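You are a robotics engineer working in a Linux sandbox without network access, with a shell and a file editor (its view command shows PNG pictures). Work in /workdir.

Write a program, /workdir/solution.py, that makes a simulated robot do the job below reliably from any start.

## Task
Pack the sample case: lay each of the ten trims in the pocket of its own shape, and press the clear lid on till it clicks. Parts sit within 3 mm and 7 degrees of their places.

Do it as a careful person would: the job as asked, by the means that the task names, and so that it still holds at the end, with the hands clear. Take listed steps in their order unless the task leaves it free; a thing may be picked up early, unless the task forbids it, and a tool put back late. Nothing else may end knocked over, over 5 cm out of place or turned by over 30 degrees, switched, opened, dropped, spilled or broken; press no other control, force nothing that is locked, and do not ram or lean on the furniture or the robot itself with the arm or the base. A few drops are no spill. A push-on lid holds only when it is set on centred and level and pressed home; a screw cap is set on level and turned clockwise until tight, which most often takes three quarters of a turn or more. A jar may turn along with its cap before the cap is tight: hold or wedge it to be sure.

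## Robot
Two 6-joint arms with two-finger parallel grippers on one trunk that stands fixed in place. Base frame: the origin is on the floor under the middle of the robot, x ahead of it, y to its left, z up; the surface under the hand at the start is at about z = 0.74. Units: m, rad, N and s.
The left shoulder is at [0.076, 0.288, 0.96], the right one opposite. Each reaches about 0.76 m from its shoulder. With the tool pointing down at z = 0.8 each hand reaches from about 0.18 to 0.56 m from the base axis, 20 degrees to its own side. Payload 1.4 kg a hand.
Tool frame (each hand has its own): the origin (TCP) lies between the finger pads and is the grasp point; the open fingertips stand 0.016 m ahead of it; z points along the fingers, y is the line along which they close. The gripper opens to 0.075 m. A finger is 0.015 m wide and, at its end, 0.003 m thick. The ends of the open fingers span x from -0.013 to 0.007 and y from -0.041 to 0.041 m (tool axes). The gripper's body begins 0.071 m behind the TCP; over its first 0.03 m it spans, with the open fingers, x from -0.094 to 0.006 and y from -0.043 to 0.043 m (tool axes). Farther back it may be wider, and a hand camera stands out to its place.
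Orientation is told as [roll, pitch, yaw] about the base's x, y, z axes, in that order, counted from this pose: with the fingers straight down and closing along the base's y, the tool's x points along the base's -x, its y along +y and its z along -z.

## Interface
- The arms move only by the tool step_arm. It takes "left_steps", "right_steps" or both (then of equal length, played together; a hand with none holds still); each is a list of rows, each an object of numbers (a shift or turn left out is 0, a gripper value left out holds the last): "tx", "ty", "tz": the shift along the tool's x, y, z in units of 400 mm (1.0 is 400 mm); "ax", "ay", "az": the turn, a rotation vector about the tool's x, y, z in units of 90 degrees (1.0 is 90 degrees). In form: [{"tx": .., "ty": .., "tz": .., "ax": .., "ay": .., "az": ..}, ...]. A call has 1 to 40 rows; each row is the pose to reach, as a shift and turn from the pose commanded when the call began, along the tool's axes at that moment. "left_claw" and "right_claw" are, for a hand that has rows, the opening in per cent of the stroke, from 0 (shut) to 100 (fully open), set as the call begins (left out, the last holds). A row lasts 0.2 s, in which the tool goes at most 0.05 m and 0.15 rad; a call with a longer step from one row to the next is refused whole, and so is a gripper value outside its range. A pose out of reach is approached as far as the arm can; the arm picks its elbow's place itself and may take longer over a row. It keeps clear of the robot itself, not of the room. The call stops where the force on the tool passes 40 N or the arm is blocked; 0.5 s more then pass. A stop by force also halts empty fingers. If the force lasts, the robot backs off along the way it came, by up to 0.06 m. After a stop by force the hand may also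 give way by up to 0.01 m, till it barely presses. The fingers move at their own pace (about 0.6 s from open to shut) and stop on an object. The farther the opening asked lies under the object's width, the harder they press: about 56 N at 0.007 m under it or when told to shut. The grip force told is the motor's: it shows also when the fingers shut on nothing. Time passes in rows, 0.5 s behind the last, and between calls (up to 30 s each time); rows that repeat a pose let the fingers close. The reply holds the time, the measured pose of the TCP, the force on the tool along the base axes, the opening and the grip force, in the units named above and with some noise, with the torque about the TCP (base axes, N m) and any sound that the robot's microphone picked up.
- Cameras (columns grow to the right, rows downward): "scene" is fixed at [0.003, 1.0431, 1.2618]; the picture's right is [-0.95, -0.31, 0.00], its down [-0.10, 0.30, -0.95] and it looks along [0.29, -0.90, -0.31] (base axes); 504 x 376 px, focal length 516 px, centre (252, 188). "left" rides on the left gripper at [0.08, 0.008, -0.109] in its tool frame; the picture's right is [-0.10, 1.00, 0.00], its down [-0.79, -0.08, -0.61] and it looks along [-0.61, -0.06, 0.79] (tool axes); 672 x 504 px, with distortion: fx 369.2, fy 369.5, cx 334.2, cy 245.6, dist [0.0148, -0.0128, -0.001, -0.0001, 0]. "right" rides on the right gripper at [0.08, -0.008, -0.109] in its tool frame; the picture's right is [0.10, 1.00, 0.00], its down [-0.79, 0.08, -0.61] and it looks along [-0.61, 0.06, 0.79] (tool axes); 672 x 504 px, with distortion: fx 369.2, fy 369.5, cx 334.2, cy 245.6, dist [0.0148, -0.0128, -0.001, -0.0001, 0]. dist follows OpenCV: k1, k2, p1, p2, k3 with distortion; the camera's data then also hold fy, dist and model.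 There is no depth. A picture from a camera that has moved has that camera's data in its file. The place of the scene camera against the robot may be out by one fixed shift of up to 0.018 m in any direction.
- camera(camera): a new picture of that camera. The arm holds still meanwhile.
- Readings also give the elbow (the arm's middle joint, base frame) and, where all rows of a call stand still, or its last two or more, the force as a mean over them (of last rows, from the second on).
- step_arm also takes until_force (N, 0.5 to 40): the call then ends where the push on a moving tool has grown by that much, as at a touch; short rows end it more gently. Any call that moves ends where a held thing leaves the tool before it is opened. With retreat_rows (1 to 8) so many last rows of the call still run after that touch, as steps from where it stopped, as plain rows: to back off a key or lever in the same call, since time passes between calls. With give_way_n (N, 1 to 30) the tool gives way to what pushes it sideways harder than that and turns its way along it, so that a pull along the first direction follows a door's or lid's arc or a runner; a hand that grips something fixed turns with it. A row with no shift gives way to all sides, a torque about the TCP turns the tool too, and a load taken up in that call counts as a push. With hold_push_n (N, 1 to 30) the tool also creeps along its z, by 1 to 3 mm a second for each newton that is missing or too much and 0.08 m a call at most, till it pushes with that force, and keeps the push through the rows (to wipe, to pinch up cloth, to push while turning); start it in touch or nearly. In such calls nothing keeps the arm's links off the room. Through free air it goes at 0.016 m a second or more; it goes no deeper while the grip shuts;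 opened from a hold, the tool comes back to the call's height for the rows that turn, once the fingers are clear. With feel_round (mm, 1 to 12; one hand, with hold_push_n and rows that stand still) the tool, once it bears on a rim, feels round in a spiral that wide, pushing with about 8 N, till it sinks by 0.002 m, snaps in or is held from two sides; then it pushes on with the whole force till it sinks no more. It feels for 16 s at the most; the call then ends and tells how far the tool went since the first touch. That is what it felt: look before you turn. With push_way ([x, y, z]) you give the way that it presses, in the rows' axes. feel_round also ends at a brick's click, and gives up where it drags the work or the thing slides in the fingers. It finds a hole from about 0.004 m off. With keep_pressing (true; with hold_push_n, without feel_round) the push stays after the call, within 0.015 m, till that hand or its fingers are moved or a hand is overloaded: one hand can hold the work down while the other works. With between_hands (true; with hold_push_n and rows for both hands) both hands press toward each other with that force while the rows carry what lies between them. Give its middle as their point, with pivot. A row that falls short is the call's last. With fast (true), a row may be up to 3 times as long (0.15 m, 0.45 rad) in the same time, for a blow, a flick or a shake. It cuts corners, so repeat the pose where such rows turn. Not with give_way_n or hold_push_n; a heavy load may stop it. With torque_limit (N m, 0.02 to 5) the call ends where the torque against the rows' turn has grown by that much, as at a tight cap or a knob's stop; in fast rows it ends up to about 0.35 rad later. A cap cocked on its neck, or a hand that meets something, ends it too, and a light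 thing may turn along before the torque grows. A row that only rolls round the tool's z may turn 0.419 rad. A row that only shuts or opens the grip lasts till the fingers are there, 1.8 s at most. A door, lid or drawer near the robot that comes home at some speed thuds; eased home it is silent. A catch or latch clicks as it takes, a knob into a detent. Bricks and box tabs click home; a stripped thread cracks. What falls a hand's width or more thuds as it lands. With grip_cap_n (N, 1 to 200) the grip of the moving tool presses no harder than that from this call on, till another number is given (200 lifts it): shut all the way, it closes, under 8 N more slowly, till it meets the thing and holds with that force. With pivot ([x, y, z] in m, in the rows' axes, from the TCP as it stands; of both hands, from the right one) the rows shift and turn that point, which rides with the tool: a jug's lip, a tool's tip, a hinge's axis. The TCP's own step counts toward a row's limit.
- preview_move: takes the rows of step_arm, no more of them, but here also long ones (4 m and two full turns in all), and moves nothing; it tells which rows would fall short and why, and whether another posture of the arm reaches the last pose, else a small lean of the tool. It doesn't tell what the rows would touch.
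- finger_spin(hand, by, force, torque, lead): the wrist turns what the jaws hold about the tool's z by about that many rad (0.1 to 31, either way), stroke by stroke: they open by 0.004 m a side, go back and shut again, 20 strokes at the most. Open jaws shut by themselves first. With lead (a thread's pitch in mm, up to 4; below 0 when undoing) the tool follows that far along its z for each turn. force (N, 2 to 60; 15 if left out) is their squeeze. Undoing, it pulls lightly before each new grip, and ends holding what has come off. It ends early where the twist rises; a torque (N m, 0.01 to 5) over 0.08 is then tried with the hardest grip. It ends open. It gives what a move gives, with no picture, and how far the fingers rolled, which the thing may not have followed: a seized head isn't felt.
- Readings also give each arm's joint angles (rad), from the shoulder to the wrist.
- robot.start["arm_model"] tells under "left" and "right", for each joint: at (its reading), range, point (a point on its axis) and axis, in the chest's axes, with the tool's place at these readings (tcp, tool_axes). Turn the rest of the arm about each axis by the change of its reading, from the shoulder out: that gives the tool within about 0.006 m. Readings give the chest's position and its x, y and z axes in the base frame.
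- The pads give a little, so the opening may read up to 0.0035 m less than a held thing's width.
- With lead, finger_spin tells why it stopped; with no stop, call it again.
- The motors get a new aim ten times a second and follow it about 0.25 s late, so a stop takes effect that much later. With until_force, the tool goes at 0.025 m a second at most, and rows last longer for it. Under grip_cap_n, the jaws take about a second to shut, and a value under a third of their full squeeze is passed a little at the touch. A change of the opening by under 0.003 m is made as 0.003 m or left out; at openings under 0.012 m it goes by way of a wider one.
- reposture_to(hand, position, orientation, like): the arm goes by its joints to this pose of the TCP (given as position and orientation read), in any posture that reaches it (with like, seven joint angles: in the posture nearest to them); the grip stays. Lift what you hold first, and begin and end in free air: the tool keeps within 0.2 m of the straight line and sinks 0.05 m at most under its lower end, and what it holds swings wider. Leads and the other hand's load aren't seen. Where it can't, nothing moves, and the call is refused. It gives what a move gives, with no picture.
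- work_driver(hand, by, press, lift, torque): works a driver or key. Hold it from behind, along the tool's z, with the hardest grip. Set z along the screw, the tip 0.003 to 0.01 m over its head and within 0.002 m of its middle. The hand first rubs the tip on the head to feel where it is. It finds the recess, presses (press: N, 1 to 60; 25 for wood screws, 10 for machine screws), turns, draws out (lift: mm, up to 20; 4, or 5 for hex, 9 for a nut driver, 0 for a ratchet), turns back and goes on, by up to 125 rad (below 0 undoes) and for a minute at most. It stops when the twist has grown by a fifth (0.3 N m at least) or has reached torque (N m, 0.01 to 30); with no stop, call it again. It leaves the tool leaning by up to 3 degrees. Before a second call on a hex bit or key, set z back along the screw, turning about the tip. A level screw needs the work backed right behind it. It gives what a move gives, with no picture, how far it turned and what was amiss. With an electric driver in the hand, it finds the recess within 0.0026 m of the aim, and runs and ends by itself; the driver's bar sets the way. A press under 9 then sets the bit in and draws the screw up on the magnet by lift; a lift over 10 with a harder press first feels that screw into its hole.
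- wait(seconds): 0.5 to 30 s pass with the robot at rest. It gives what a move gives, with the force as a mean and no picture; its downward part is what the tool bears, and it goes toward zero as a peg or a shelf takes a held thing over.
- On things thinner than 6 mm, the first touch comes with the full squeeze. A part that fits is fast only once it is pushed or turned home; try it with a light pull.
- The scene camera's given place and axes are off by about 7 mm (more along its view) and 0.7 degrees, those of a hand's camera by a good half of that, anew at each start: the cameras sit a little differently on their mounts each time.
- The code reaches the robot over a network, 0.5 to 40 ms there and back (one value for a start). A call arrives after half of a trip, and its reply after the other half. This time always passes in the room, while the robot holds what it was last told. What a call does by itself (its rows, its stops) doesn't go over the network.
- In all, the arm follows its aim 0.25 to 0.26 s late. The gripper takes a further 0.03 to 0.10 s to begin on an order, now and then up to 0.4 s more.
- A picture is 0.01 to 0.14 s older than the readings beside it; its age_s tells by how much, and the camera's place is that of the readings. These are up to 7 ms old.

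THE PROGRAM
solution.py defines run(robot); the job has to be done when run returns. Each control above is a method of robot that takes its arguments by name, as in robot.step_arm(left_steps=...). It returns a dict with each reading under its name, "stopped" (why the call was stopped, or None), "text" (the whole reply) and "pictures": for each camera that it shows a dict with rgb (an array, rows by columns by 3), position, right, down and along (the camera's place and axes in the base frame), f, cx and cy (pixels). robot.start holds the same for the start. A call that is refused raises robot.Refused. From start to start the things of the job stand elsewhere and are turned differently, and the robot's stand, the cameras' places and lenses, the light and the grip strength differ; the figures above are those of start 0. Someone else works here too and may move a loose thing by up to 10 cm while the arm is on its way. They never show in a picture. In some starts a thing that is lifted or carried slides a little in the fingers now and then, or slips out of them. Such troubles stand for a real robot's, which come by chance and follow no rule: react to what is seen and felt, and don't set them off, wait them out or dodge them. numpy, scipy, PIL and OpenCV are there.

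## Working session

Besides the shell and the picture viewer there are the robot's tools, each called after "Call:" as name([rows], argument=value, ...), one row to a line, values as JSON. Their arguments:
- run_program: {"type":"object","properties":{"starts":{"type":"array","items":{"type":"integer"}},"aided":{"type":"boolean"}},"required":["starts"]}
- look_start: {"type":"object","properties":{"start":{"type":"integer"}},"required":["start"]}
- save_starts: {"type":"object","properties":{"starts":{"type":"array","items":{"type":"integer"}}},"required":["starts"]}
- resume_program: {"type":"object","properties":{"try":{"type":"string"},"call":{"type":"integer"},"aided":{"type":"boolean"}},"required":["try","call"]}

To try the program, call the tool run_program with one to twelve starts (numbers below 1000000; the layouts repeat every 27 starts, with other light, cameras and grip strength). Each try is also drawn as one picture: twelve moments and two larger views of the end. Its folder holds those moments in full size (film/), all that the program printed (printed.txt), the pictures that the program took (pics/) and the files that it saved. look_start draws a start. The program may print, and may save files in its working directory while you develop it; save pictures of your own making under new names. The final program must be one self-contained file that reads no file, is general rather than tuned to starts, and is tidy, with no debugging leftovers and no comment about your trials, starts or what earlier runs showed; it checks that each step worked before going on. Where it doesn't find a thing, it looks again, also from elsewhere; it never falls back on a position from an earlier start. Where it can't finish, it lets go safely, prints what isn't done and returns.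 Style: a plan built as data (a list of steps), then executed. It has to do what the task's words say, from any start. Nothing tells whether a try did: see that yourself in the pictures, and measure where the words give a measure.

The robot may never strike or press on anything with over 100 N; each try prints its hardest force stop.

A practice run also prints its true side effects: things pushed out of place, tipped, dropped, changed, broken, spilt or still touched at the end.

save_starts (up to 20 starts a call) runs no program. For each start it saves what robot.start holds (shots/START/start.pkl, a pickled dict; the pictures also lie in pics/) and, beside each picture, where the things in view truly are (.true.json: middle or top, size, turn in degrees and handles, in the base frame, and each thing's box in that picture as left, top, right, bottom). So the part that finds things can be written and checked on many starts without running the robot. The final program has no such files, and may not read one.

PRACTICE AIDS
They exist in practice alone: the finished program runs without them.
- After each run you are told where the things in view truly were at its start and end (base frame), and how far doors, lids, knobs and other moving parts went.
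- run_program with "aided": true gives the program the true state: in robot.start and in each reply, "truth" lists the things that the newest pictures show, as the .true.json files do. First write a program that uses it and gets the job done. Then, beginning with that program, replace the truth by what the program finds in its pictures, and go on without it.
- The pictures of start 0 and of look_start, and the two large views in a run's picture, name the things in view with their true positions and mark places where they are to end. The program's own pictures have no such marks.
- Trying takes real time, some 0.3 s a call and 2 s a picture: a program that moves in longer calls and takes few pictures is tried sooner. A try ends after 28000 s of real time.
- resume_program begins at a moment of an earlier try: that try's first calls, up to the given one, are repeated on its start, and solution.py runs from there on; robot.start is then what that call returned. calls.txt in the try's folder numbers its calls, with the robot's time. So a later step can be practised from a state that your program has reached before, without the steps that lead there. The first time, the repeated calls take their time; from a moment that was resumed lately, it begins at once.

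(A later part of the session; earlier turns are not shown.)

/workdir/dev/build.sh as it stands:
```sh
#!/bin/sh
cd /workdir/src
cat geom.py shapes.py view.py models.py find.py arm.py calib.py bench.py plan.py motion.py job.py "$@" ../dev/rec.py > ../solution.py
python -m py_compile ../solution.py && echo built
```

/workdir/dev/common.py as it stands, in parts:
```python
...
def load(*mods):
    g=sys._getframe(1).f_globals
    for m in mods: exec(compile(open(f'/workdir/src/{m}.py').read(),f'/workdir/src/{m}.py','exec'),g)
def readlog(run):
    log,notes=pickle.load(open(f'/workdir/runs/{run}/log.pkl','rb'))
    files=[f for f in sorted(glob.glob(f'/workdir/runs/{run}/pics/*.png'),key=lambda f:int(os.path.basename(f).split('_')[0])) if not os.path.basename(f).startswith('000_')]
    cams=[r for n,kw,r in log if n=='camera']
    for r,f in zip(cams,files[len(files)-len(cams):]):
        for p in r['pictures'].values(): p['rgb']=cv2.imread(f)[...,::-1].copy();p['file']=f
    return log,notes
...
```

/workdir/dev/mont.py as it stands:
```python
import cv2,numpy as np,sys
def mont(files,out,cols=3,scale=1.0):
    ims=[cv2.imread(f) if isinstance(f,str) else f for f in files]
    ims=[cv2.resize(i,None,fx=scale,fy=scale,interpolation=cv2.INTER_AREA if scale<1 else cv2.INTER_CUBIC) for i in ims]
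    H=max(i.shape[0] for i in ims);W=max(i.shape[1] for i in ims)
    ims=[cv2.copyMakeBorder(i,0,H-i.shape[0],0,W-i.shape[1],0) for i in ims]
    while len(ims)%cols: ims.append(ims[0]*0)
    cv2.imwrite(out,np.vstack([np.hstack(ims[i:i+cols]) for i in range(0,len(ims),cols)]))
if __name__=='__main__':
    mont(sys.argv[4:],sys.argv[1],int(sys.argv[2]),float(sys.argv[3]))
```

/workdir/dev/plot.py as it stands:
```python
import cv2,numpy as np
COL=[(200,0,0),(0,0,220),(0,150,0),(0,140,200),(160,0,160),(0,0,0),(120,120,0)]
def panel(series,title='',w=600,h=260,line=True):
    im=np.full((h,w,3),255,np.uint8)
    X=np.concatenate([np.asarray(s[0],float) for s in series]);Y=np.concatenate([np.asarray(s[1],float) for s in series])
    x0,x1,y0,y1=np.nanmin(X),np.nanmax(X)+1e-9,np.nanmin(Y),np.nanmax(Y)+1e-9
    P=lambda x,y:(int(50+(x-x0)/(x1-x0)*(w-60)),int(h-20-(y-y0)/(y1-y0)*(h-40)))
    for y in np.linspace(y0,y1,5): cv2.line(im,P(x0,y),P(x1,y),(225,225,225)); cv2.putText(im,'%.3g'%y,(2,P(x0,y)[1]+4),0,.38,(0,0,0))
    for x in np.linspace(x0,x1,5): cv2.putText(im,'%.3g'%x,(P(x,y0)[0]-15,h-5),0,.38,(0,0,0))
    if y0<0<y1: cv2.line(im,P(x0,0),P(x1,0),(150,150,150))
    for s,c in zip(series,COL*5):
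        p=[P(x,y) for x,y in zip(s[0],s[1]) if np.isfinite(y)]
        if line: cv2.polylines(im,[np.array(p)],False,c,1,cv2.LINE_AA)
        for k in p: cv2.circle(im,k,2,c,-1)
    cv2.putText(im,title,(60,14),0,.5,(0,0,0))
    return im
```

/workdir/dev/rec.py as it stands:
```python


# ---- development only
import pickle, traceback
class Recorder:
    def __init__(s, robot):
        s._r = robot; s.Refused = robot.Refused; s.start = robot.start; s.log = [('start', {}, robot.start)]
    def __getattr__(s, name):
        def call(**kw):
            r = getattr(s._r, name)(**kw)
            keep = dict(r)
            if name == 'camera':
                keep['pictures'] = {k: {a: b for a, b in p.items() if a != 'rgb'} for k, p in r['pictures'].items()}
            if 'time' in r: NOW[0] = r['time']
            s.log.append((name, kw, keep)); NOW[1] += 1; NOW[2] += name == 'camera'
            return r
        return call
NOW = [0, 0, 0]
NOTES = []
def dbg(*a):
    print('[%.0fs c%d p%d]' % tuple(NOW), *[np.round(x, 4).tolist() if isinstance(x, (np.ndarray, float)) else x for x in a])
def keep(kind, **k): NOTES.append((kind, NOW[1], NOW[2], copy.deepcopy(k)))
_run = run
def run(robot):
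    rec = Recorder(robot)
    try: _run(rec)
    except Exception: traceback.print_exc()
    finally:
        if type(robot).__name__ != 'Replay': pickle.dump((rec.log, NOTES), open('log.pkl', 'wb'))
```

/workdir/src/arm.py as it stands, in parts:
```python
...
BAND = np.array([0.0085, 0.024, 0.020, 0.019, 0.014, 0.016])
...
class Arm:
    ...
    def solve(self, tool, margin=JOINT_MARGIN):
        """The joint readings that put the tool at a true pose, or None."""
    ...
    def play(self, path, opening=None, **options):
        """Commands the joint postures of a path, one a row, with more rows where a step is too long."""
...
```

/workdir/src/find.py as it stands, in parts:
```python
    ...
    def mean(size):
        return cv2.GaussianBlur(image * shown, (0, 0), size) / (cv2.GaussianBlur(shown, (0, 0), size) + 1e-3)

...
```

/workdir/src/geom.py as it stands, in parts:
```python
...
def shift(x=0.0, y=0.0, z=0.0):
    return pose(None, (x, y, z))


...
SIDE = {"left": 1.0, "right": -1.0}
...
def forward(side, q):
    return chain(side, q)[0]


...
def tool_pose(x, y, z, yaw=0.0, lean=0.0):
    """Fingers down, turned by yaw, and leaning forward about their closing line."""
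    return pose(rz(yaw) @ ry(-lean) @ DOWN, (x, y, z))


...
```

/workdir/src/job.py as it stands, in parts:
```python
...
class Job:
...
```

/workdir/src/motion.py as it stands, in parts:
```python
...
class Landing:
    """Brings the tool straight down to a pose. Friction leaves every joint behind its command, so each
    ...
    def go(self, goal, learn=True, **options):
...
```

```bash
cd /workdir && sed -e 's/\.0,/,/g; s/\.0\]/]/g; s/, / /g' runs/012_start0/printed.txt | cut -c1-150 | head -150
```

```text
[97s c54 p26] calibrated 15 31 1 [array([ -2.   8.   6.  77.  20. -61.   1.   1.   9.  22.  -4.,
        -2.  -6. -20.]) array([  6.   2.   2. -18. -32. -19.   1.   1.   8.  -3.   2.,
        -0.   2. -18.])]
[97s c54 p26] found lid 0.8911 [0.4837 -0.0148 0.7402] 90
[97s c54 p26] found bell cord end 0.8871 [0.2174 0.0635 0.7371] -85
[97s c54 p26] found round ring 0.8871 [0.385 -0.2081 0.7374] 8
[97s c54 p26] found wedge cord lock 0.8834 [0.2884 -0.1852 0.7374] 99
[97s c54 p26] found strap slider 0.8703 [0.6019 0.1996 0.7388] 93
[97s c54 p26] found strap buckle 0.8635 [0.516 0.1765 0.7376] 119
[97s c54 p26] found strap hook 0.8486 [0.4948 -0.2537 0.7384] 153
[97s c54 p26] found oval cord lock 0.8455 [0.589 0.1227 0.7384] 112
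[97s c54 p26] found half-round ring 0.8266 [0.6355 -0.0149 0.7377] -41
[97s c54 p26] found ladder lock 0.8177 [0.6169 -0.2308 0.7386] -61
[97s c54 p26] found triangle ring 0.7882 [0.3132 -0.2386 0.7374] -133
[97s c54 p26] MOVE wedge cord lock right 0 90 direct 0.0001
[134s c57 p27]   refit wedge cord lock 0.96 1.0 [-0.3 -3.9 -1.1 -4 13.9 -0.6]
[138s c58 p27]   landed [-2.8 -1.9 -3.2] dq [0 10 7 -7 1 -2] lag [8 14 13 -12 13 -14]
[138s c59 p28]   refit wedge cord lock 0.88 1.0 [-0.1 -0 0.7 -4.4 10.5 -0.9]
[142s c60 p28]   landed [-2.3 -1.4 0.6] dq [1 -5 6 5 1 -6] lag [7 18 7 -18 12 -8]
[144s c61 p28]   gripped 0.0346 0.036 56.3
[153s c64 p29]   held 0.78 0.78 [-0 -0.4 -0.7 7.8 1.7 -32.1]
[153s c64 p29]   case 0.96 1028 [-0.1 -0 -0.1 -0.5 -0.5 0.1]
[157s c65 p29]   landed [-0.1 -2.3 -1.4] dq [-0 0 10 -7 1 -7] lag [9 24 10 -12 13 -9]
[157s c66 p30]   held 0.81 0.77 [0.5 0.3 0.5 7.6 -15.8 -6.8]
[157s c66 p30]   case 0.93 851 [-0.5 -0 -0.4 0.4 1.1 1.4]
[161s c67 p30]   landed [2.3 -0.7 1.4] dq [-1 3 -9 7 0 5] lag [9 21 19 -19 13 -14]
[161s c68 p31]   held 0.75 0.78 [-1 -0.3 -1 3.4 21.6 -2.6]
[161s c68 p31]   case 0.91 778 [-0 0.3 -0.3 0.4 1.2 -0.4]
[161s c68 p31]   over seat [0.3 1.4 1.5 4.3 20.1 -0.1] tips 4.0 slack 0.28
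[164s c72 p32]   case 0.96 1115 [1.1 0.2 -0.1 -1.2 -0.6 -2.1]
[164s c72 p32]   seated 0.97 [1.2 -0 0.9 -11.7 -214.3 36.1]
[164s c72 p32] MOVE triangle ring right 0 90 direct 0.0001
[168s c74 p33]   refit triangle ring 0.77 1.0 [-0.8 0.1 0.6 -2.1 3.7 -0.9]
[172s c75 p33]   landed [-3.8 -1.8 -2.8] dq [-0 7 11 -8 3 -8] lag [9 17 9 -11 11 -8]
[172s c76 p34]   refit triangle ring 0.53 1.0 [-0.5 -0.1 0.8 2.1 1.8 -2.6]
[176s c77 p34]   landed [1.4 -1.1 1.4] dq [-1 1 -7 8 2 7] lag [10 17 16 -19 9 -15]
[178s c78 p34]   gripped 0.0301 0.0311 55.8
[182s c81 p35]   held 0.76 0.82 [-1.8 -0.2 -1.6 0.5 47.3 -10.2]
[182s c81 p35]   case 0.98 557 [-0.6 0 0.2 2 -0.9 1.6]
[186s c82 p35]   landed [-1.2 -1.3 -1.9] dq [2 6 2 -1 2 -8] lag [7 18 18 -18 12 -8]
[186s c83 p36]   held 0.77 0.82 [0.1 0.2 -0.3 17.1 -16.9 -5.9]
[186s c83 p36]   case 0.94 436 [0 -0.1 -0.6 0.5 -1.3 0.7]
[190s c84 p36]   landed [0.3 -2.5 2.4] dq [-1 -8 7 1 -2 2] lag [8 26 11 -18 13 -10]
[190s c85 p37]   held 0.72 0.83 [-0.4 -0.3 -0.1 -31.1 20.2 8.1]
[190s c85 p37]   case 0.97 399 [-0.4 0.4 -0.6 0.2 0.1 -0.1]
[190s c85 p37]   over seat [2.9 -0.5 2.6 -26.8 16.9 7.8] tips 6.4 slack -1.4394
[193s c89 p38]   case 0.97 525 [1.9 0.3 -0.8 -2.2 -3.5 -2.9]
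[193s c89 p38]   seated 0.7 [0.3 -0.7 -2.3 57.2 12.5 -17.9]
[193s c89 p38] MOVE bell cord end right 0 0 direct 0.0001
[198s c91 p39]   refit bell cord end 0.76 1.0 [-4.6 4.1 -0.7 -1.3 5.4 -24.5]
[202s c92 p39]   landed [0.1 -2.4 0] dq [2 -6 14 -8 -3 -6] lag [7 30 6 -11 17 -10]
[202s c93 p40]   refit bell cord end 0.0 0.0 [-0 0 -0 0 0 0]
[202s c93 p40] SETBACK the bell cord end is not where it was
[202s c93 p40] MOVE round ring right 0 0 direct 0.0001
[213s c95 p41]   refit round ring 0.89 1.0 [2.4 -0.2 -0.5 -9.1 -4.6 -22.5]
[217s c96 p41]   landed [-4.1 -2.1 -2.4] dq [1 -1 17 -8 -2 -9] lag [8 25 3 -11 16 -7]
[217s c97 p42]   refit round ring 0.8 1.0 [0.3 -0.1 0.5 -9 -3.5 22.6]
[221s c98 p42]   landed [2.2 -0.8 0.5] dq [2 5 -10 4 -2 5] lag [6 20 13 -15 18 -11]
[222s c99 p42]   gripped 0.0326 0.034 55.7
[227s c102 p43]   held 0.54 0.84 [0.2 -0.7 -1.4 0.8 3.4 9.9]
[227s c102 p43]   held again 0.55 0.85 [0.2 -0.8 -1.5 -3 0.6 -848.9]
[227s c102 p43]   case 0.94 1085 [-2.4 0 -0.2 1.1 4.8 0.9]
[232s c103 p43] SETBACK stopped in row 23 (right hand): the held thing left the tool; the commanded pose is now the measured one
[232s c103 p43] MOVE strap hook right 0 90 direct 0.0001
[237s c105 p44]   refit strap hook 0.92 1.0 [-0.6 0 -0 -2.9 4.6 -3.3]
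[241s c106 p44]   landed [-0.8 0.6 0.5] dq [-1 -4 8 -6 -1 7] lag [-7 28 12 -13 -13 9]
[241s c107 p45]   refit strap hook 0.91 1.0 [0.2 -0.7 0.1 1.1 -0.9 1.8]
[245s c108 p45]   landed [-0.8 2.3 0.8] dq [-0 -2 4 -1 4 -4] lag [-7 30 8 -12 -17 12]
[247s c109 p45]   gripped 0.0454 0.047 55.6
[254s c112 p46]   held 0.77 0.82 [0.1 0.1 -0.1 9.2 -0.8 -3.6]
[254s c112 p46]   case 0.88 567 [1.3 -1.8 -0.1 -0.3 -1.4 1.2]
[258s c113 p46]   landed [0.7 -1.6 -0.7] dq [-1 3 0 0 2 -7] lag [9 21 20 -19 12 -9]
[258s c114 p47]   held 0.77 0.81 [0.5 -0 0.6 -17.4 -17.5 8.8]
[258s c114 p47]   case 0.83 492 [-1.1 0.4 -0.4 0.2 2.8 0.6]
[262s c115 p47]   landed [0.7 -0.3 1.3] dq [2 -4 5 -4 1 2] lag [7 25 14 -15 11 -11]
[262s c116 p48]   held 0.77 0.81 [1.2 0.1 1.3 -0.3 -19.8 -1.7]
[262s c116 p48]   case 0.78 427 [-0.2 -0 0.1 0.1 2.5 0.3]
[262s c116 p48]   over seat [2.1 0.3 4 3 -16.6 1] tips 3.7 slack -0.6
[266s c117 p48]   landed [1.9 -0.2 0.6] dq [1 1 -0 -3 -2 5] lag [8 20 20 -16 15 -13]
[266s c118 p49]   held 0.85 0.81 [-1.1 -0.1 -1.2 -0.7 17.3 1.7]
[266s c118 p49]   case 0.81 505 [-0.1 0 -0.2 0.2 2 -0.4]
[270s c119 p49]   landed [0.9 -2.6 3.7] dq [-2 -11 7 5 3 2] lag [10 31 13 -21 12 -16]
[270s c120 p50]   held 0.83 0.81 [-0.1 -0.1 -0.1 -0.1 -1.1 -2.3]
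[270s c120 p50]   case 0.79 435 [0.1 0.1 -0.4 0.5 2.4 -0.2]
[270s c120 p50]   over seat [2.9 0.1 5.3 -0.8 -2.1 -2.9] tips 3.5 slack -1.2
[274s c121 p50]   landed [0.2 -0.7 1.3] dq [1 -3 3 -0 3 -1] lag [7 23 17 -16 12 -12]
[274s c122 p51]   held 0.76 0.81 [0 0.1 0.1 0 1.4 1.5]
[274s c122 p51]   case 0.83 515 [-0.2 -0.1 -0.3 0.3 2.1 0.5]
[278s c123 p51]   landed [2.4 -2.1 3.7] dq [-4 -5 -3 11 0 0] lag [10 28 20 -27 12 -13]
[278s c124 p52]   held 0.81 0.81 [-0.1 -0 -0.1 5.1 1 -3.6]
[278s c124 p52]   case 0.8 435 [0.1 -0.1 -0.4 0.4 2.5 -0.3]
[278s c124 p52]   over seat [2.4 1.9 5.2 6.7 -2.5 -7.6] tips 3.6 slack -1.5981
[282s c125 p52]   landed [1.7 -1.2 0.8] dq [-2 -3 5 -5 1 -5] lag [8 27 12 -11 11 -7]
[282s c126 p53]   held 0.88 0.81 [0 0 0 -3.4 0.6 2.7]
[282s c126 p53]   case 0.83 500 [0.2 0.1 -0.1 0.4 2.1 0.5]
[286s c127 p53]   landed [1 -1.9 3.7] dq [2 -6 -0 10 -4 6] lag [7 33 12 -21 15 -13]
[286s c128 p54]   held 0.81 0.81 [0.2 -0 0.2 1.9 -4.4 -2.8]
[286s c128 p54]   case 0.79 432 [-0.4 0 -0.3 0.7 2.7 -0.5]
[286s c128 p54]   over seat [2.9 0.7 5.4 6.4 -11.4 2.2] tips 3.7 slack -1.4
[290s c129 p54]   landed [1.8 -1.7 1.2] dq [-0 -3 4 -1 -3 3] lag [9 30 8 -10 14 -10]
[294s c133 p55]   case 0.87 543 [1.5 0 -0 0.6 -0.8 -1.6]
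[294s c133 p55]   seated 0.89 [-0.7 -0.5 -0.1 -4.1 -0.9 28.6]
[294s c133 p55] MOVE strap buckle left 10 0 relay 2.5867
[309s c136 p56]   refit strap buckle 0.84 1.0 [1.5 -0.3 0.4 -3.8 -6.6 11.8]
[313s c137 p56]   landed [5.2 0.9 4.8] dq [6 1 -20 9 -2 2] lag [2 23 40 -28 -12 -18]
[313s c138 p57]   refit strap buckle 0.63 1.0 [0.9 -0.4 0 -1.9 3.6 -5.6]
[317s c139 p57]   landed [0.7 -0.5 0.7] dq [-1 1 -3 -0 5 -3] lag [3 21 43 -27 -17 -15]
[319s c140 p57]   gripped 0.0333 0.034 55.9
[323s c143 p58]   held 0.38 0.8 [-0 -1.5 0 -11.3 6.2 -3.5]
[323s c143 p58]   held again 0.38 0.8 [-0 -1.5 0 -11.3 6.2 -3.5]
[327s c144 p58]   landed [5.1 1.3 4.2] dq [7 -2 -12 0 -1 -1] lag [2 26 32 -19 -13 -15]
[327s c145 p59]   held 0.35 0.8 [-0 -0.1 -0.1 -1.4 -8.2 6.4]
[327s c145 p59]   held again 0.35 0.8 [-0 -0.1 -0.1 -1.4 -8.2 6.4]
[331s c146 p59]   landed [0.6 -0.1 0] dq [1 7 -11 9 -2 2] lag [1 18 43 -28 -11 -17]
[335s c150 p60]   refit strap buckle 0.79 1.0 [-3.2 1.5 -0.3 0.4 1.1 7.2]
[335s c150 p60] MOVE strap buckle left 0 0 direct 0.0
[342s c152 p61]   refit strap buckle 0.76 1.0 [-1.1 2.4 0.2 -11.5 0.2 -1.7]
[346s c153 p61]   landed [5.3 2.6 3.9] dq [6 2 -18 7 -2 1] lag [-15 22 38 -26 -12 15]
[346s c154 p62]   refit strap buckle 0.77 1.0 [-0 -0.1 -1.5 -0.9 0.6 -2.4]
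[351s c155 p62]   landed [1 0.8 1.4] dq [-4 -1 1 -4 7 8] lag [-10 23 37 -21 -19 7]
[352s c156 p62]   gripped 0.0333 0.034 55.9
[361s c159 p63]   held 0.13 0.83 [0.1 -0.1 -0 7.2 -11.6 12.4]
[361s c159 p63]   held again 0.13 0.83 [0.1 -0.1 -0 7.2 -11.6 12.4]
[361s c159 p63]   case 0.89 612 [-0.1 0.1 0.6 0.6 -0.8 1.2]
[365s c160 p63]   landed [5.9 1.6 1.7] dq [5 2 -11 1 8 7] lag [-14 22 31 -20 -22 9]
[365s c161 p64]   held 0.12 0.83 [-0.1 -0.3 0.4 -6.4 6.8 2.6]
[365s c161 p64]   held again 0.12 0.83 [-0.1 -0.3 0.4 -6.4 6.8 2.6]
[365s c161 p64]   case 0.86 416 [-0.1 -0.2 -0.3 0.3 -1.9 0]
[369s c162 p64]   landed [1.2 1.5 0.4] dq [3 5 -6 6 -5 -4] lag [-17 17 38 -26 -17 13]
[369s c163 p65]   held 0.1 0.84 [0 0.2 -0.3 4.3 -23.5 -12]
[369s c163 p65]   held again 0.1 0.84 [0 0.2 -0.3 4.3 -23.5 -12]
[369s c163 p65]   case 0.82 329 [-0 -0.2 -0.1 0.7 -1.7 -0.6]
[369s c163 p65]   over seat [-1.1 1.3 1 -0.9 -25.7 -12.1] tips 4.3 slack -0.2
[373s c167 p66]   case 0.85 448 [-2.1 1 0.3 -0.1 1.4 4.8]
[373s c167 p66]   seated 0.51 [-0.7 -1.6 3.7 -71.2 -26.7 -12.3]
[373s c167 p66] MOVE strap slider left 20 0 direct 1.0729
[378s c169 p67]   refit strap slider 0.87 1.0 [3.1 -0.5 0 -2.8 -1.4 8.4]
[382s c170 p67]   landed [5.6 2.2 7.1] dq [8 5 -34 18 -5 -1] lag [1 19 54 -37 -9 -15]
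[382s c171 p68]   refit strap slider 0.43 1.0 [-0.9 0.9 -0.3 1 -4.3 -0.5]
[382s c171 p68] SETBACK the strap slider is not where it was
[382s c171 p68] MOVE oval cord lock left 28 90 direct 1.3472
[389s c173 p69]   refit oval cord lock 0.9 1.0 [-2 0.9 -0.6 1.6 9.8 -11.9]
[393s c174 p69]   landed [6.3 1.9 7.1] dq [6 4 -34 17 7 -1] lag [3 20 54 -36 -21 -15]
[393s c175 p70]   refit oval cord lock 0.71 1.0 [2.2 -0.1 -0.4 -2.3 -1.7 -1.5]
[397s c176 p70]   landed [-0.6 -1.4 0.4] dq [-1 1 -1 1 1 2] lag [4 18 55 -37 -22 -17]
[398s c177 p70]   gripped 0.0173 0.019 56.1
[404s c180 p71]   held 0.74 0.71 [-0.4 0.1 0.6 18.8 -9.8 -12.5]
[404s c180 p71]   case 0.92 595 [2.2 -1 0.5 -2.8 -0.9 -5.9]
[408s c181 p71]   landed [3.3 1.6 -1.1] dq [5 11 -8 1 6 4] lag [-13 13 28 -20 8 12]
[408s c182 p72]   held 0.79 0.72 [-0.5 0 -0.2 -6.4 10.1 22.8]
```

View /workdir/runs/012_start0/film.png

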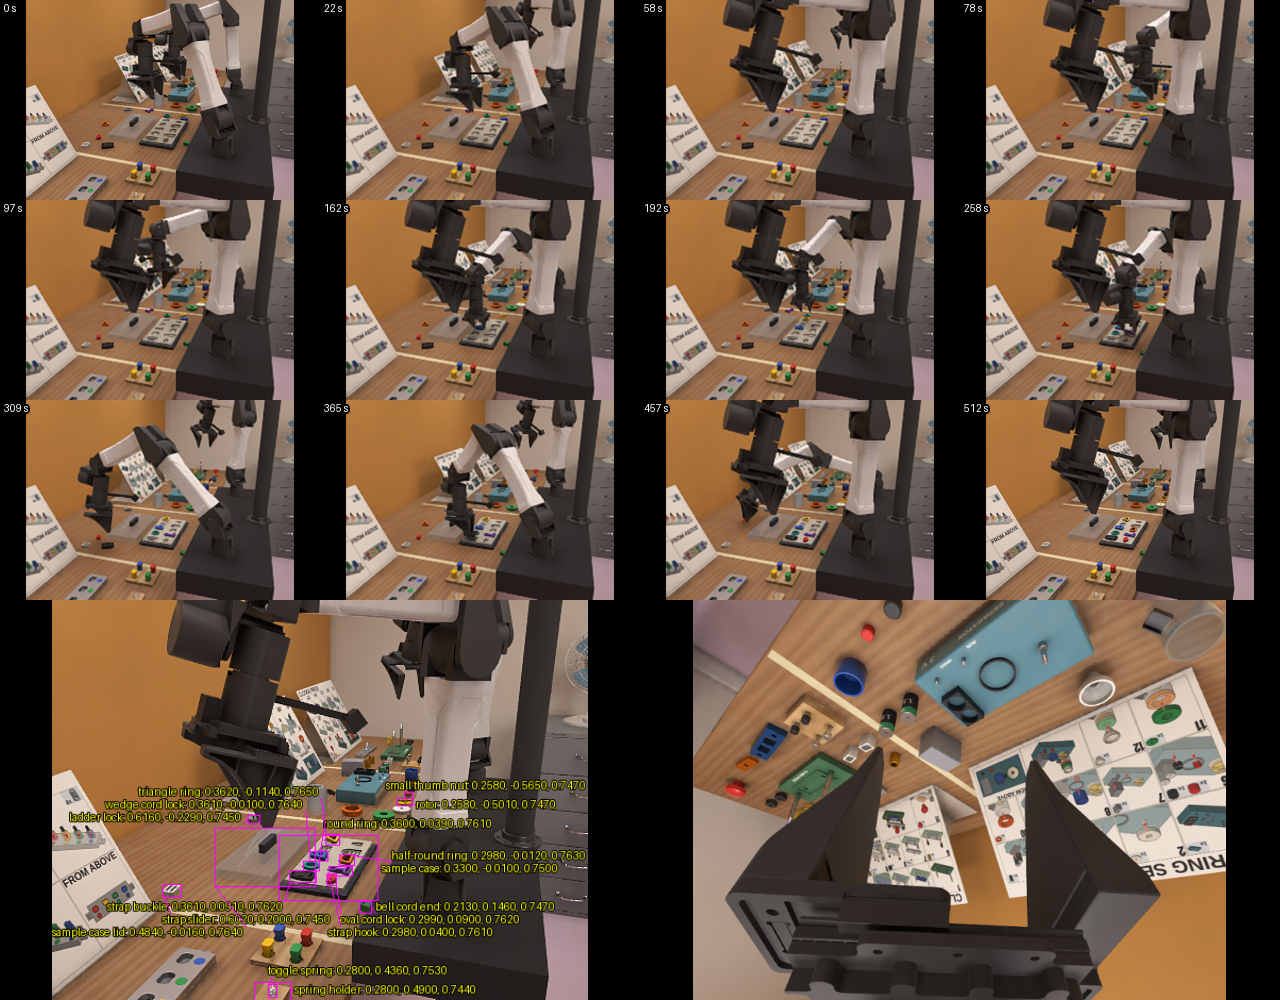

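```bash
cd /workdir && cat > dev/pics.py <<'EOF'
# usage: pics.py run idx,idx.. [cols scale [x0 y0 x1 y1]]   (idx = picture count as printed by dbg)
from common import *
run=sys.argv[1]
files=[f for f in sorted(glob.glob(f'/workdir/runs/{run}/pics/*.png'),key=lambda f:int(os.path.basename(f).split('_')[0])) if not os.path.basename(f).startswith('000_')]
ims=[]
for i in sys.argv[2].split(','):
    im=cv2.imread(files[int(i)-1])
    if len(sys.argv)>5: x0,y0,x1,y1=map(int,sys.argv[5:9]);im=im[y0:y1,x0:x1].copy()
    cv2.putText(im,i,(2,12),0,.45,(255,255,255));ims.append(im)
mont(ims,'/workdir/out/m.png',int(sys.argv[3]) if len(sys.argv)>3 else 3,float(sys.argv[4]) if len(sys.argv)>4 else .75)
EOF
python dev/pics.py 012_start0 28,31,32,34,37,38,58,64,68 3 2 210 120 470 330
```

```text
(no output)
```

View /workdir/out/m.png

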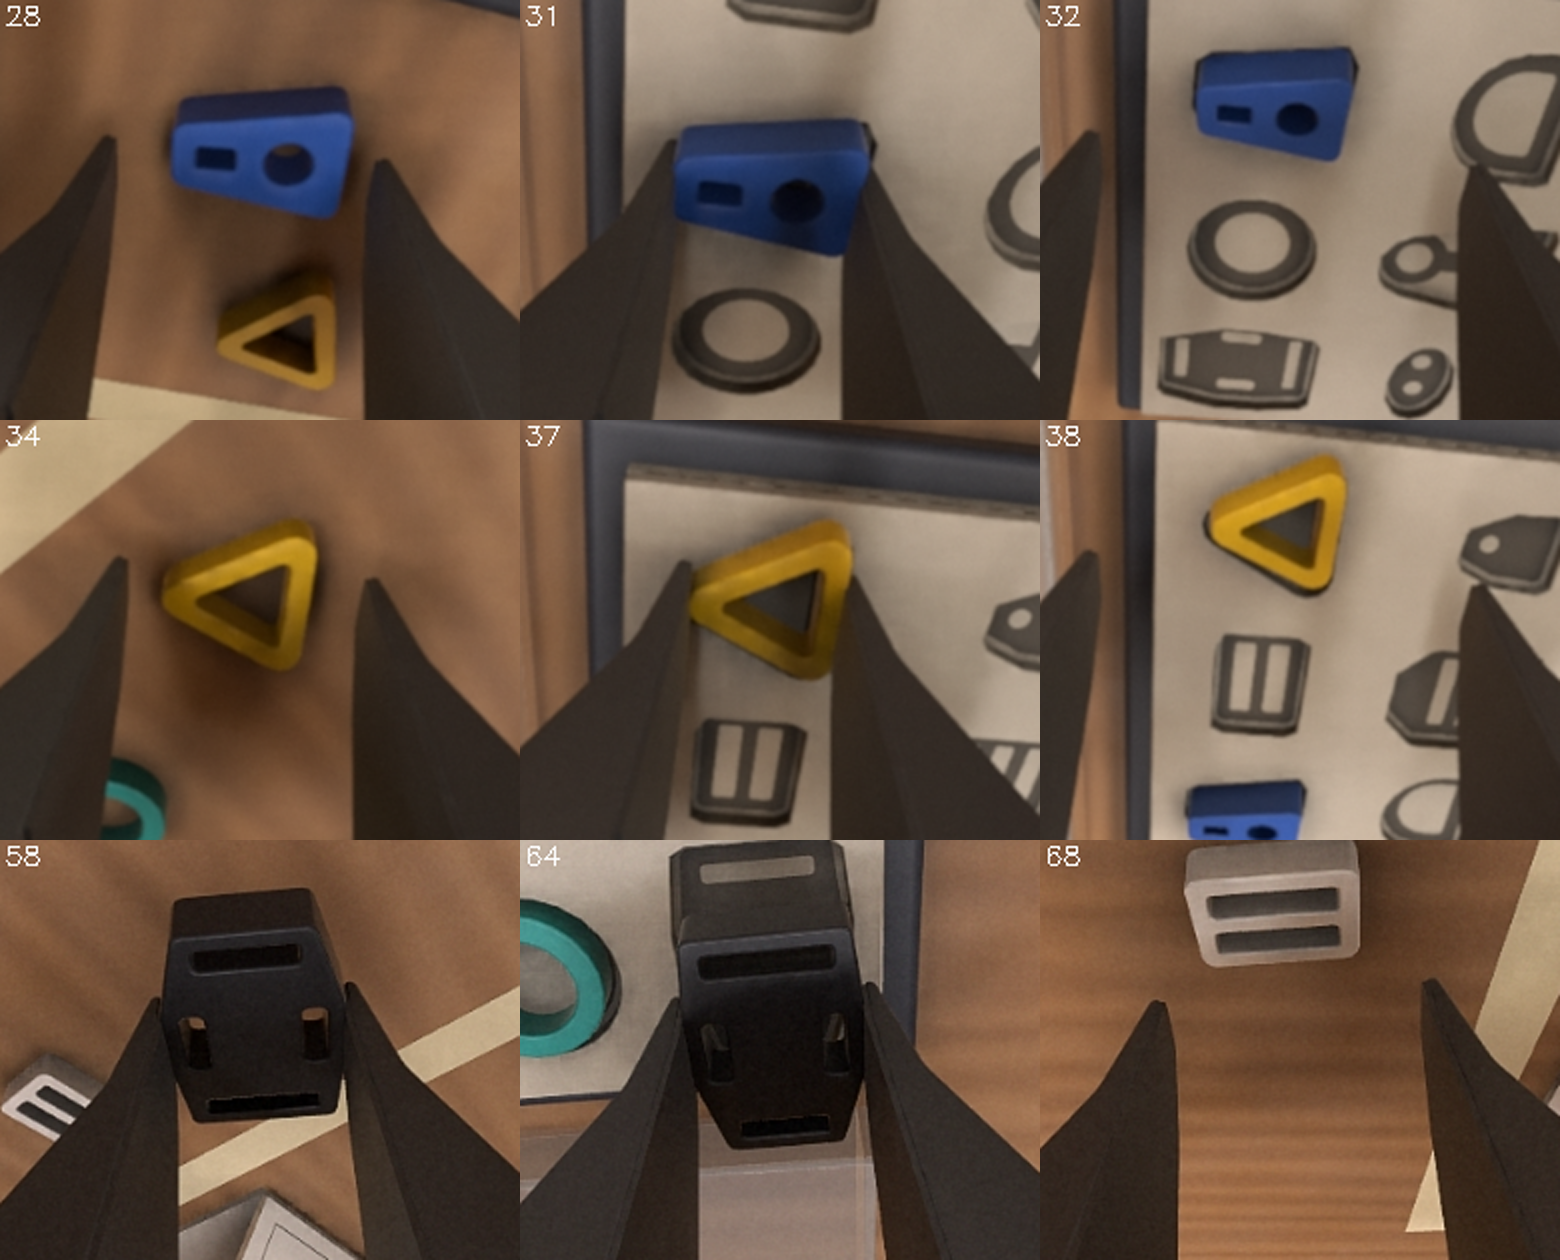

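```bash
cd /workdir
python - <<'EOF'
p='/workdir/dev/rec.py';s=open(p).read()
a=s.index("def dbg");b=s.index("def keep")
s=s[:a]+'''LINES = []
def dbg(*a):
    def f(x):
        if isinstance(x, np.ndarray): return '[' + ' '.join('%g' % v for v in np.round(x, 4).ravel() + 0.0) + ']'
        if isinstance(x, (float, np.floating)): return '%g' % round(float(x), 4)
        if isinstance(x, (list, tuple)): return ' '.join(map(f, x))
        return str(x)
    LINES.append('%.0fs c%d p%d ' % tuple(NOW) + f(a))
'''+s[b:]
s=s.replace("        if type(robot).__name__ != 'Replay': pickle.dump((rec.log, NOTES), open('log.pkl', 'wb'))","        if type(robot).__name__ != 'Replay':\n            pickle.dump((rec.log, NOTES), open('log.pkl', 'wb')); open('dbg.txt', 'w').write('\\n'.join(LINES) + '\\n')")
open(p,'w').write(s)
EOF
cat > /tmp/p3.py <<'EOF'

def run(robot):
    job = Job(robot); rng = np.random.default_rng(1)
    far = robot.start['left_position'][1] > 0.3
    for side, arm in job.arms.items():
        s = SIDE[side]
        base = (0.36, 0.05 * s, 0.86, -0.3 * s, 0.0) if not far else (0.27, 0.12 * s, 0.86, -1.2 * s, 0.0)
        job.go(arm, arm.solve(tool_pose(*base)))
        way = Landing(arm, tool_pose(*base)).way; lag = way * BAND
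        for rep in range(9):
            for name in ('slow2', 'fast2', 'fast1', 'line10', 'line4', 'line2', 'line1', 'big2', 'dith', 'dith2'):
                goal = shift(*rng.uniform(-.005, .005, 3)) @ tool_pose(*base)
                end, middle, top = (arm.solve(shift(z=r) @ goal) for r in (0, .014, .03))
                if name in ('slow2', 'fast2', 'fast1'):
                    n = {'slow2': 5, 'fast2': 2, 'fast1': 1}[name]
                    top = middle - way * np.maximum(np.abs(middle - top), .028)
                    rows = [top - lag] * 3 + [q + lag for q in (*np.linspace(top, middle, n + 1), *np.linspace(middle, end, n + 1)[1:])]
                elif name[:4] in ('line', 'big2'):
                    n = 2 if name == 'big2' else int(name[4:])
                    top = end - way * np.maximum(np.abs(end - middle), .06 if name == 'big2' else .03)
                    rows = [top - lag] * 3 + [q + lag for q in np.linspace(top, end, n + 1)]
                elif name == 'dith':
                    rows = [middle] * 2 + [end + lag * a * (-1) ** i for i, a in enumerate(np.linspace(2.6, 0.8, 14))] + [end]
                else:
                    rows = [middle] * 2 + [end + lag * a * (-1) ** (i // 2) for i, a in enumerate(np.linspace(1.8, 0.8, 16))] + [end]
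                arm.play(rows + [rows[-1]] * 2)
                keep('land', side=side, name=name, dq=arm.joints - end, miss=forward(side, arm.joints)[:3, 3] - forward(side, end)[:3, 3], way=way, end=end)
EOF
dev/build.sh /tmp/p3.py
```

```text
built
```

Call:
run_program(starts=[0,7])

```text
start 0: the program ran to its end; ended at 664 s after 184 calls; force stops 0; side effects: none; picture: runs/013_start0/film.png
truly, at the start (base frame, m): sample case middle [0.33, -0.01, 0.75], turned -90.0 degrees; strap buckle middle [0.515, 0.177, 0.746], turned 119.0 degrees; round ring middle [0.385, -0.207, 0.745], turned 162.0 degrees; wedge cord lock middle [0.29, -0.184, 0.746], turned 99.0 degrees; strap slider middle [0.602, 0.2, 0.745], turned -86.0 degrees; triangle ring middle [0.314, -0.24, 0.745], turned -133.0 degrees; oval cord lock middle [0.587, 0.124, 0.746], turned 111.0 degrees; strap hook middle [0.495, -0.252, 0.745], turned 153.0 degrees; half-round ring middle [0.634, -0.012, 0.745], turned -41.0 degrees; ladder lock middle [0.616, -0.229, 0.745], turned -61.0 degrees; bell cord end middle [0.219, 0.065, 0.747], turned -86.0 degrees; sample case lid middle [0.484, -0.016, 0.764], turned -90.0 degrees; drum hood middle [0.285, -0.337, 0.75], turned -90.0 degrees; baffle ring middle [0.38, -0.36, 0.749], turned -90.0 degrees; separator drum middle [0.471, -0.358, 0.776], turned -140.0 degrees; blue toggle button middle [0.324, 0.301, 0.759], turned -90.0 degrees
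truly, at the end (base frame, m): sample case middle [0.33, -0.01, 0.75], turned -90.0 degrees; strap buckle middle [0.515, 0.177, 0.746], turned 119.0 degrees; round ring middle [0.385, -0.207, 0.745], turned 162.0 degrees; wedge cord lock middle [0.29, -0.184, 0.746], turned 99.0 degrees; strap slider middle [0.602, 0.2, 0.745], turned -86.0 degrees; triangle ring middle [0.314, -0.24, 0.745], turned -133.0 degrees; oval cord lock middle [0.587, 0.124, 0.746], turned 111.0 degrees; strap hook middle [0.495, -0.252, 0.745], turned 153.0 degrees; half-round ring middle [0.634, -0.012, 0.745], turned -41.0 degrees; ladder lock middle [0.616, -0.229, 0.745], turned -61.0 degrees; bell cord end middle [0.219, 0.065, 0.747], turned -86.0 degrees; sample case lid middle [0.484, -0.016, 0.764], turned -90.0 degrees; toggle spring middle [0.28, 0.436, 0.753], turned -90.0 degrees; spring holder middle [0.28, 0.49, 0.744], turned -90.0 degrees; drum hood middle [0.285, -0.337, 0.75], turned -90.0 degrees; baffle ring middle [0.38, -0.36, 0.749], turned -90.0 degrees

start 7: the program ran to its end; ended at 639 s after 184 calls; force stops 0; side effects: none; picture: runs/013_start7/film.png
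truly, at the start (base frame, m): sample case middle [0.406, -0.023, 0.75], turned -84.0 degrees; strap buckle middle [0.575, 0.179, 0.746], turned 69.0 degrees; round ring middle [0.7, -0.26, 0.745], turned -73.0 degrees; wedge cord lock middle [0.54, -0.247, 0.746], turned 63.0 degrees; strap slider middle [0.659, -0.192, 0.745], turned 86.0 degrees; triangle ring middle [0.359, -0.202, 0.745], turned -79.0 degrees; oval cord lock middle [0.591, 0.267, 0.746], turned 93.0 degrees; strap hook middle [0.551, -0.095, 0.745], turned 80.0 degrees; half-round ring middle [0.557, 0.043, 0.745], turned 2.0 degrees; ladder lock middle [0.437, -0.216, 0.745], turned -11.0 degrees; bell cord end middle [0.407, 0.217, 0.747], turned -33.0 degrees; sample case lid middle [0.749, 0.087, 0.764], turned -96.0 degrees; drum hood middle [0.385, -0.337, 0.75], turned -90.0 degrees; toggle spring middle [0.38, 0.436, 0.753], turned -90.0 degrees; toggle spring middle [0.38, 0.472, 0.753], turned -90.0 degrees; toggle spring middle [0.38, 0.508, 0.753], turned -90.0 degrees
truly, at the end (base frame, m): sample case middle [0.406, -0.023, 0.75], turned -84.0 degrees; strap buckle middle [0.575, 0.179, 0.746], turned 69.0 degrees; round ring middle [0.7, -0.26, 0.745], turned -73.0 degrees; wedge cord lock middle [0.54, -0.247, 0.746], turned 63.0 degrees; strap slider middle [0.659, -0.192, 0.745], turned 86.0 degrees; triangle ring middle [0.359, -0.202, 0.745], turned -79.0 degrees; oval cord lock middle [0.591, 0.267, 0.746], turned 93.0 degrees; strap hook middle [0.551, -0.095, 0.745], turned 80.0 degrees; half-round ring middle [0.557, 0.043, 0.745], turned 2.0 degrees; ladder lock middle [0.437, -0.216, 0.745], turned -11.0 degrees; bell cord end middle [0.407, 0.217, 0.747],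 turned -33.0 degrees; sample case lid middle [0.749, 0.087, 0.764], turned -96.0 degrees; drum hood middle [0.385, -0.337, 0.75], turned -90.0 degrees; floor disc middle [0.352, -0.423, 0.745], turned -90.0 degrees; baffle ring middle [0.48, -0.36, 0.749], turned -90.0 degrees; toggle spring middle [0.38, 0.508, 0.753], turned -90.0 degrees
```

```bash
cd /workdir && cat > dev/t6.py <<'EOF'
from common import *
import collections
for run in sys.argv[1:]:
    log,notes=pickle.load(open(f'runs/{run}/log.pkl','rb'));D=collections.defaultdict(list)
    for k,c,p,d in notes:
        if k=='land':D[d['side'],d['name']].append(d)
    for (side,name),v in D.items():
        dq=np.array([d['dq']*d['way'] for d in v])*1e3;m=np.array([d['miss'] for d in v])*1e3
        print(run[4:],side[0],name.ljust(7),'mean',np.round(dq.mean(0)).astype(int),'sd',np.round(dq.std(0),1),'xyz sd',np.round(m.std(0),2))
EOF
python dev/t6.py 013_start0 013_start7
```

```text
start0 l slow2   mean [ 2 -3  9  7 -3  6] sd [1.1 1.8 3.1 3.4 0.7 0.9] xyz sd [0.21 0.48 0.39]
start0 l fast2   mean [ 4  0  6  5 -2  5] sd [1.7 2.1 4.  2.7 1.3 2. ] xyz sd [0.25 0.91 0.52]
start0 l fast1   mean [ 4  1 12  8 -3  5] sd [2.1 5.4 9.7 4.5 1.7 3.7] xyz sd [1.52 1.03 0.59]
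start0 l line10  mean [ 2 -2  9  8 -2  3] sd [1.4 3.1 3.7 3.2 2.6 1.8] xyz sd [0.57 0.49 0.84]
start0 l line4   mean [ 2  0  9  6 -3  5] sd [1.4 4.5 5.7 3.8 1.1 1.3] xyz sd [0.92 0.63 0.75]
start0 l line2   mean [ 3  0  8  7 -3  4] sd [2.2 2.8 5.4 4.6 1.  2.3] xyz sd [0.69 1.04 0.79]
start0 l line1   mean [ 4  4 10  7 -2  4] sd [1.5 5.9 6.2 3.1 1.1 2.1] xyz sd [0.89 0.79 1.21]
start0 l big2    mean [ 5  4 14  9 -2  3] sd [2.7 4.  7.1 4.5 1.  2.6] xyz sd [1.16 0.93 0.87]
start0 l dith    mean [ 1  4  6  3 -2  0] sd [0.7 2.7 4.6 2.4 0.9 1.4] xyz sd [0.8  0.81 1.68]
start0 l dith2   mean [ 0  3  4  1 -2  1] sd [1.1 2.4 6.1 2.9 1.  1.9] xyz sd [1.13 0.83 1.56]
start0 r slow2   mean [ 1 -1  7  6  0  7] sd [1.7 2.3 3.7 3.  2.2 2.9] xyz sd [0.47 0.48 0.38]
start0 r fast2   mean [ 2 -1  9  6  3  5] sd [1.8 2.7 4.5 3.8 2.3 2.4] xyz sd [0.44 0.68 0.4 ]
start0 r fast1   mean [3 3 7 3 2 5] sd [2.1 3.6 6.7 5.5 1.5 2.2] xyz sd [0.6  0.91 0.87]
start0 r line10  mean [1 2 6 6 1 6] sd [1.1 1.8 3.7 2.6 2.  1.8] xyz sd [0.38 0.72 0.39]
start0 r line4   mean [0 1 7 5 2 5] sd [1.2 1.4 1.8 2.  2.5 2.1] xyz sd [0.43 0.42 0.31]
start0 r line2   mean [2 2 9 5 2 6] sd [2.4 4.4 5.4 2.9 1.9 1.8] xyz sd [0.74 1.2  0.67]
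start0 r line1   mean [2 6 9 6 2 5] sd [2.4 2.7 7.4 7.1 1.2 2.8] xyz sd [0.81 1.03 1.34]
start0 r big2    mean [ 4  4 11  4  2  4] sd [2.3 5.1 8.8 4.8 1.9 1.8] xyz sd [1.13 1.03 0.55]
start0 r dith    mean [1 4 5 1 0 1] sd [1.8 1.6 4.2 2.5 1.1 1.6] xyz sd [0.5  0.95 1.16]
start0 r dith2   mean [0 3 5 1 1 1] sd [0.7 2.6 3.4 1.5 1.1 1.6] xyz sd [0.54 0.66 1.16]
start7 l slow2   mean [3 6 7 4 0 7] sd [1.6 2.  3.3 3.7 2.  2.7] xyz sd [0.54 0.5  0.68]
start7 l fast2   mean [2 6 7 3 1 3] sd [2.3 3.2 4.2 3.6 1.5 2.5] xyz sd [0.62 0.8  0.78]
start7 l fast1   mean [2 6 6 0 0 4] sd [2.2 3.6 4.1 3.6 1.9 4. ] xyz sd [0.74 0.69 0.74]
start7 l line10  mean [2 7 8 5 1 6] sd [0.9 3.2 3.3 2.8 1.3 1.8] xyz sd [0.38 0.29 0.65]
start7 l line4   mean [1 7 8 5 0 6] sd [2.5 4.  2.7 2.3 1.5 3.9] xyz sd [0.53 0.46 0.63]
start7 l line2   mean [2 8 7 4 1 5] sd [1.6 3.1 2.5 3.1 1.3 1.4] xyz sd [0.45 0.5  0.74]
start7 l line1   mean [ 3  9 12  5  1  4] sd [3.  6.1 5.2 4.3 2.3 3.6] xyz sd [1.17 1.06 1.23]
start7 l big2    mean [ 0 10  9  7  1  2] sd [3.8 6.3 8.8 5.6 1.3 4.1] xyz sd [1.55 1.24 1.04]
start7 l dith    mean [ 0  2  5 -2  1  1] sd [2.3 4.3 3.4 2.6 0.9 1.7] xyz sd [0.7  0.63 1.15]
start7 l dith2   mean [-1  3  4  1  0  0] sd [1.7 2.5 4.5 2.9 1.3 1.5] xyz sd [0.71 1.16 1.06]
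start7 r slow2   mean [ 4  7  9 11  0  5] sd [1.9 3.6 5.1 3.4 1.3 1.9] xyz sd [0.78 0.52 0.48]
start7 r fast2   mean [ 2  6 10 11  0  2] sd [3.3 3.5 3.2 3.3 1.4 3.4] xyz sd [1.07 0.77 0.79]
start7 r fast1   mean [ 3  7 12 13  1  2] sd [2.5 3.1 5.6 4.9 2.4 2.9] xyz sd [0.78 0.94 0.91]
start7 r line10  mean [ 1  8  9 12  0  3] sd [1.8 2.  3.1 2.3 2.  2.3] xyz sd [0.54 0.83 0.52]
start7 r line4   mean [2 9 7 9 0 3] sd [2.2 3.2 1.9 2.4 1.8 2.8] xyz sd [0.4  0.55 0.67]
start7 r line2   mean [ 3  6 10 10  1  3] sd [2.8 4.  6.6 5.1 2.  2.9] xyz sd [0.92 1.07 0.77]
start7 r line1   mean [ 6  7 12  9  1  5] sd [3.9 4.1 6.2 6.2 1.8 4.4] xyz sd [0.81 1.6  1.17]
start7 r big2    mean [4 9 7 9 1 2] sd [2.5 5.6 7.  6.8 1.5 2.9] xyz sd [0.98 1.12 1.56]
start7 r dith    mean [ 0  3  9  5 -2  1] sd [3.1 2.6 2.7 3.2 1.  2.7] xyz sd [0.96 0.61 0.74]
start7 r dith2   mean [ 1  4  5  3 -1  2] sd [1.1 3.5 4.  3.8 0.9 1.7] xyz sd [1.   0.76 1.28]
```

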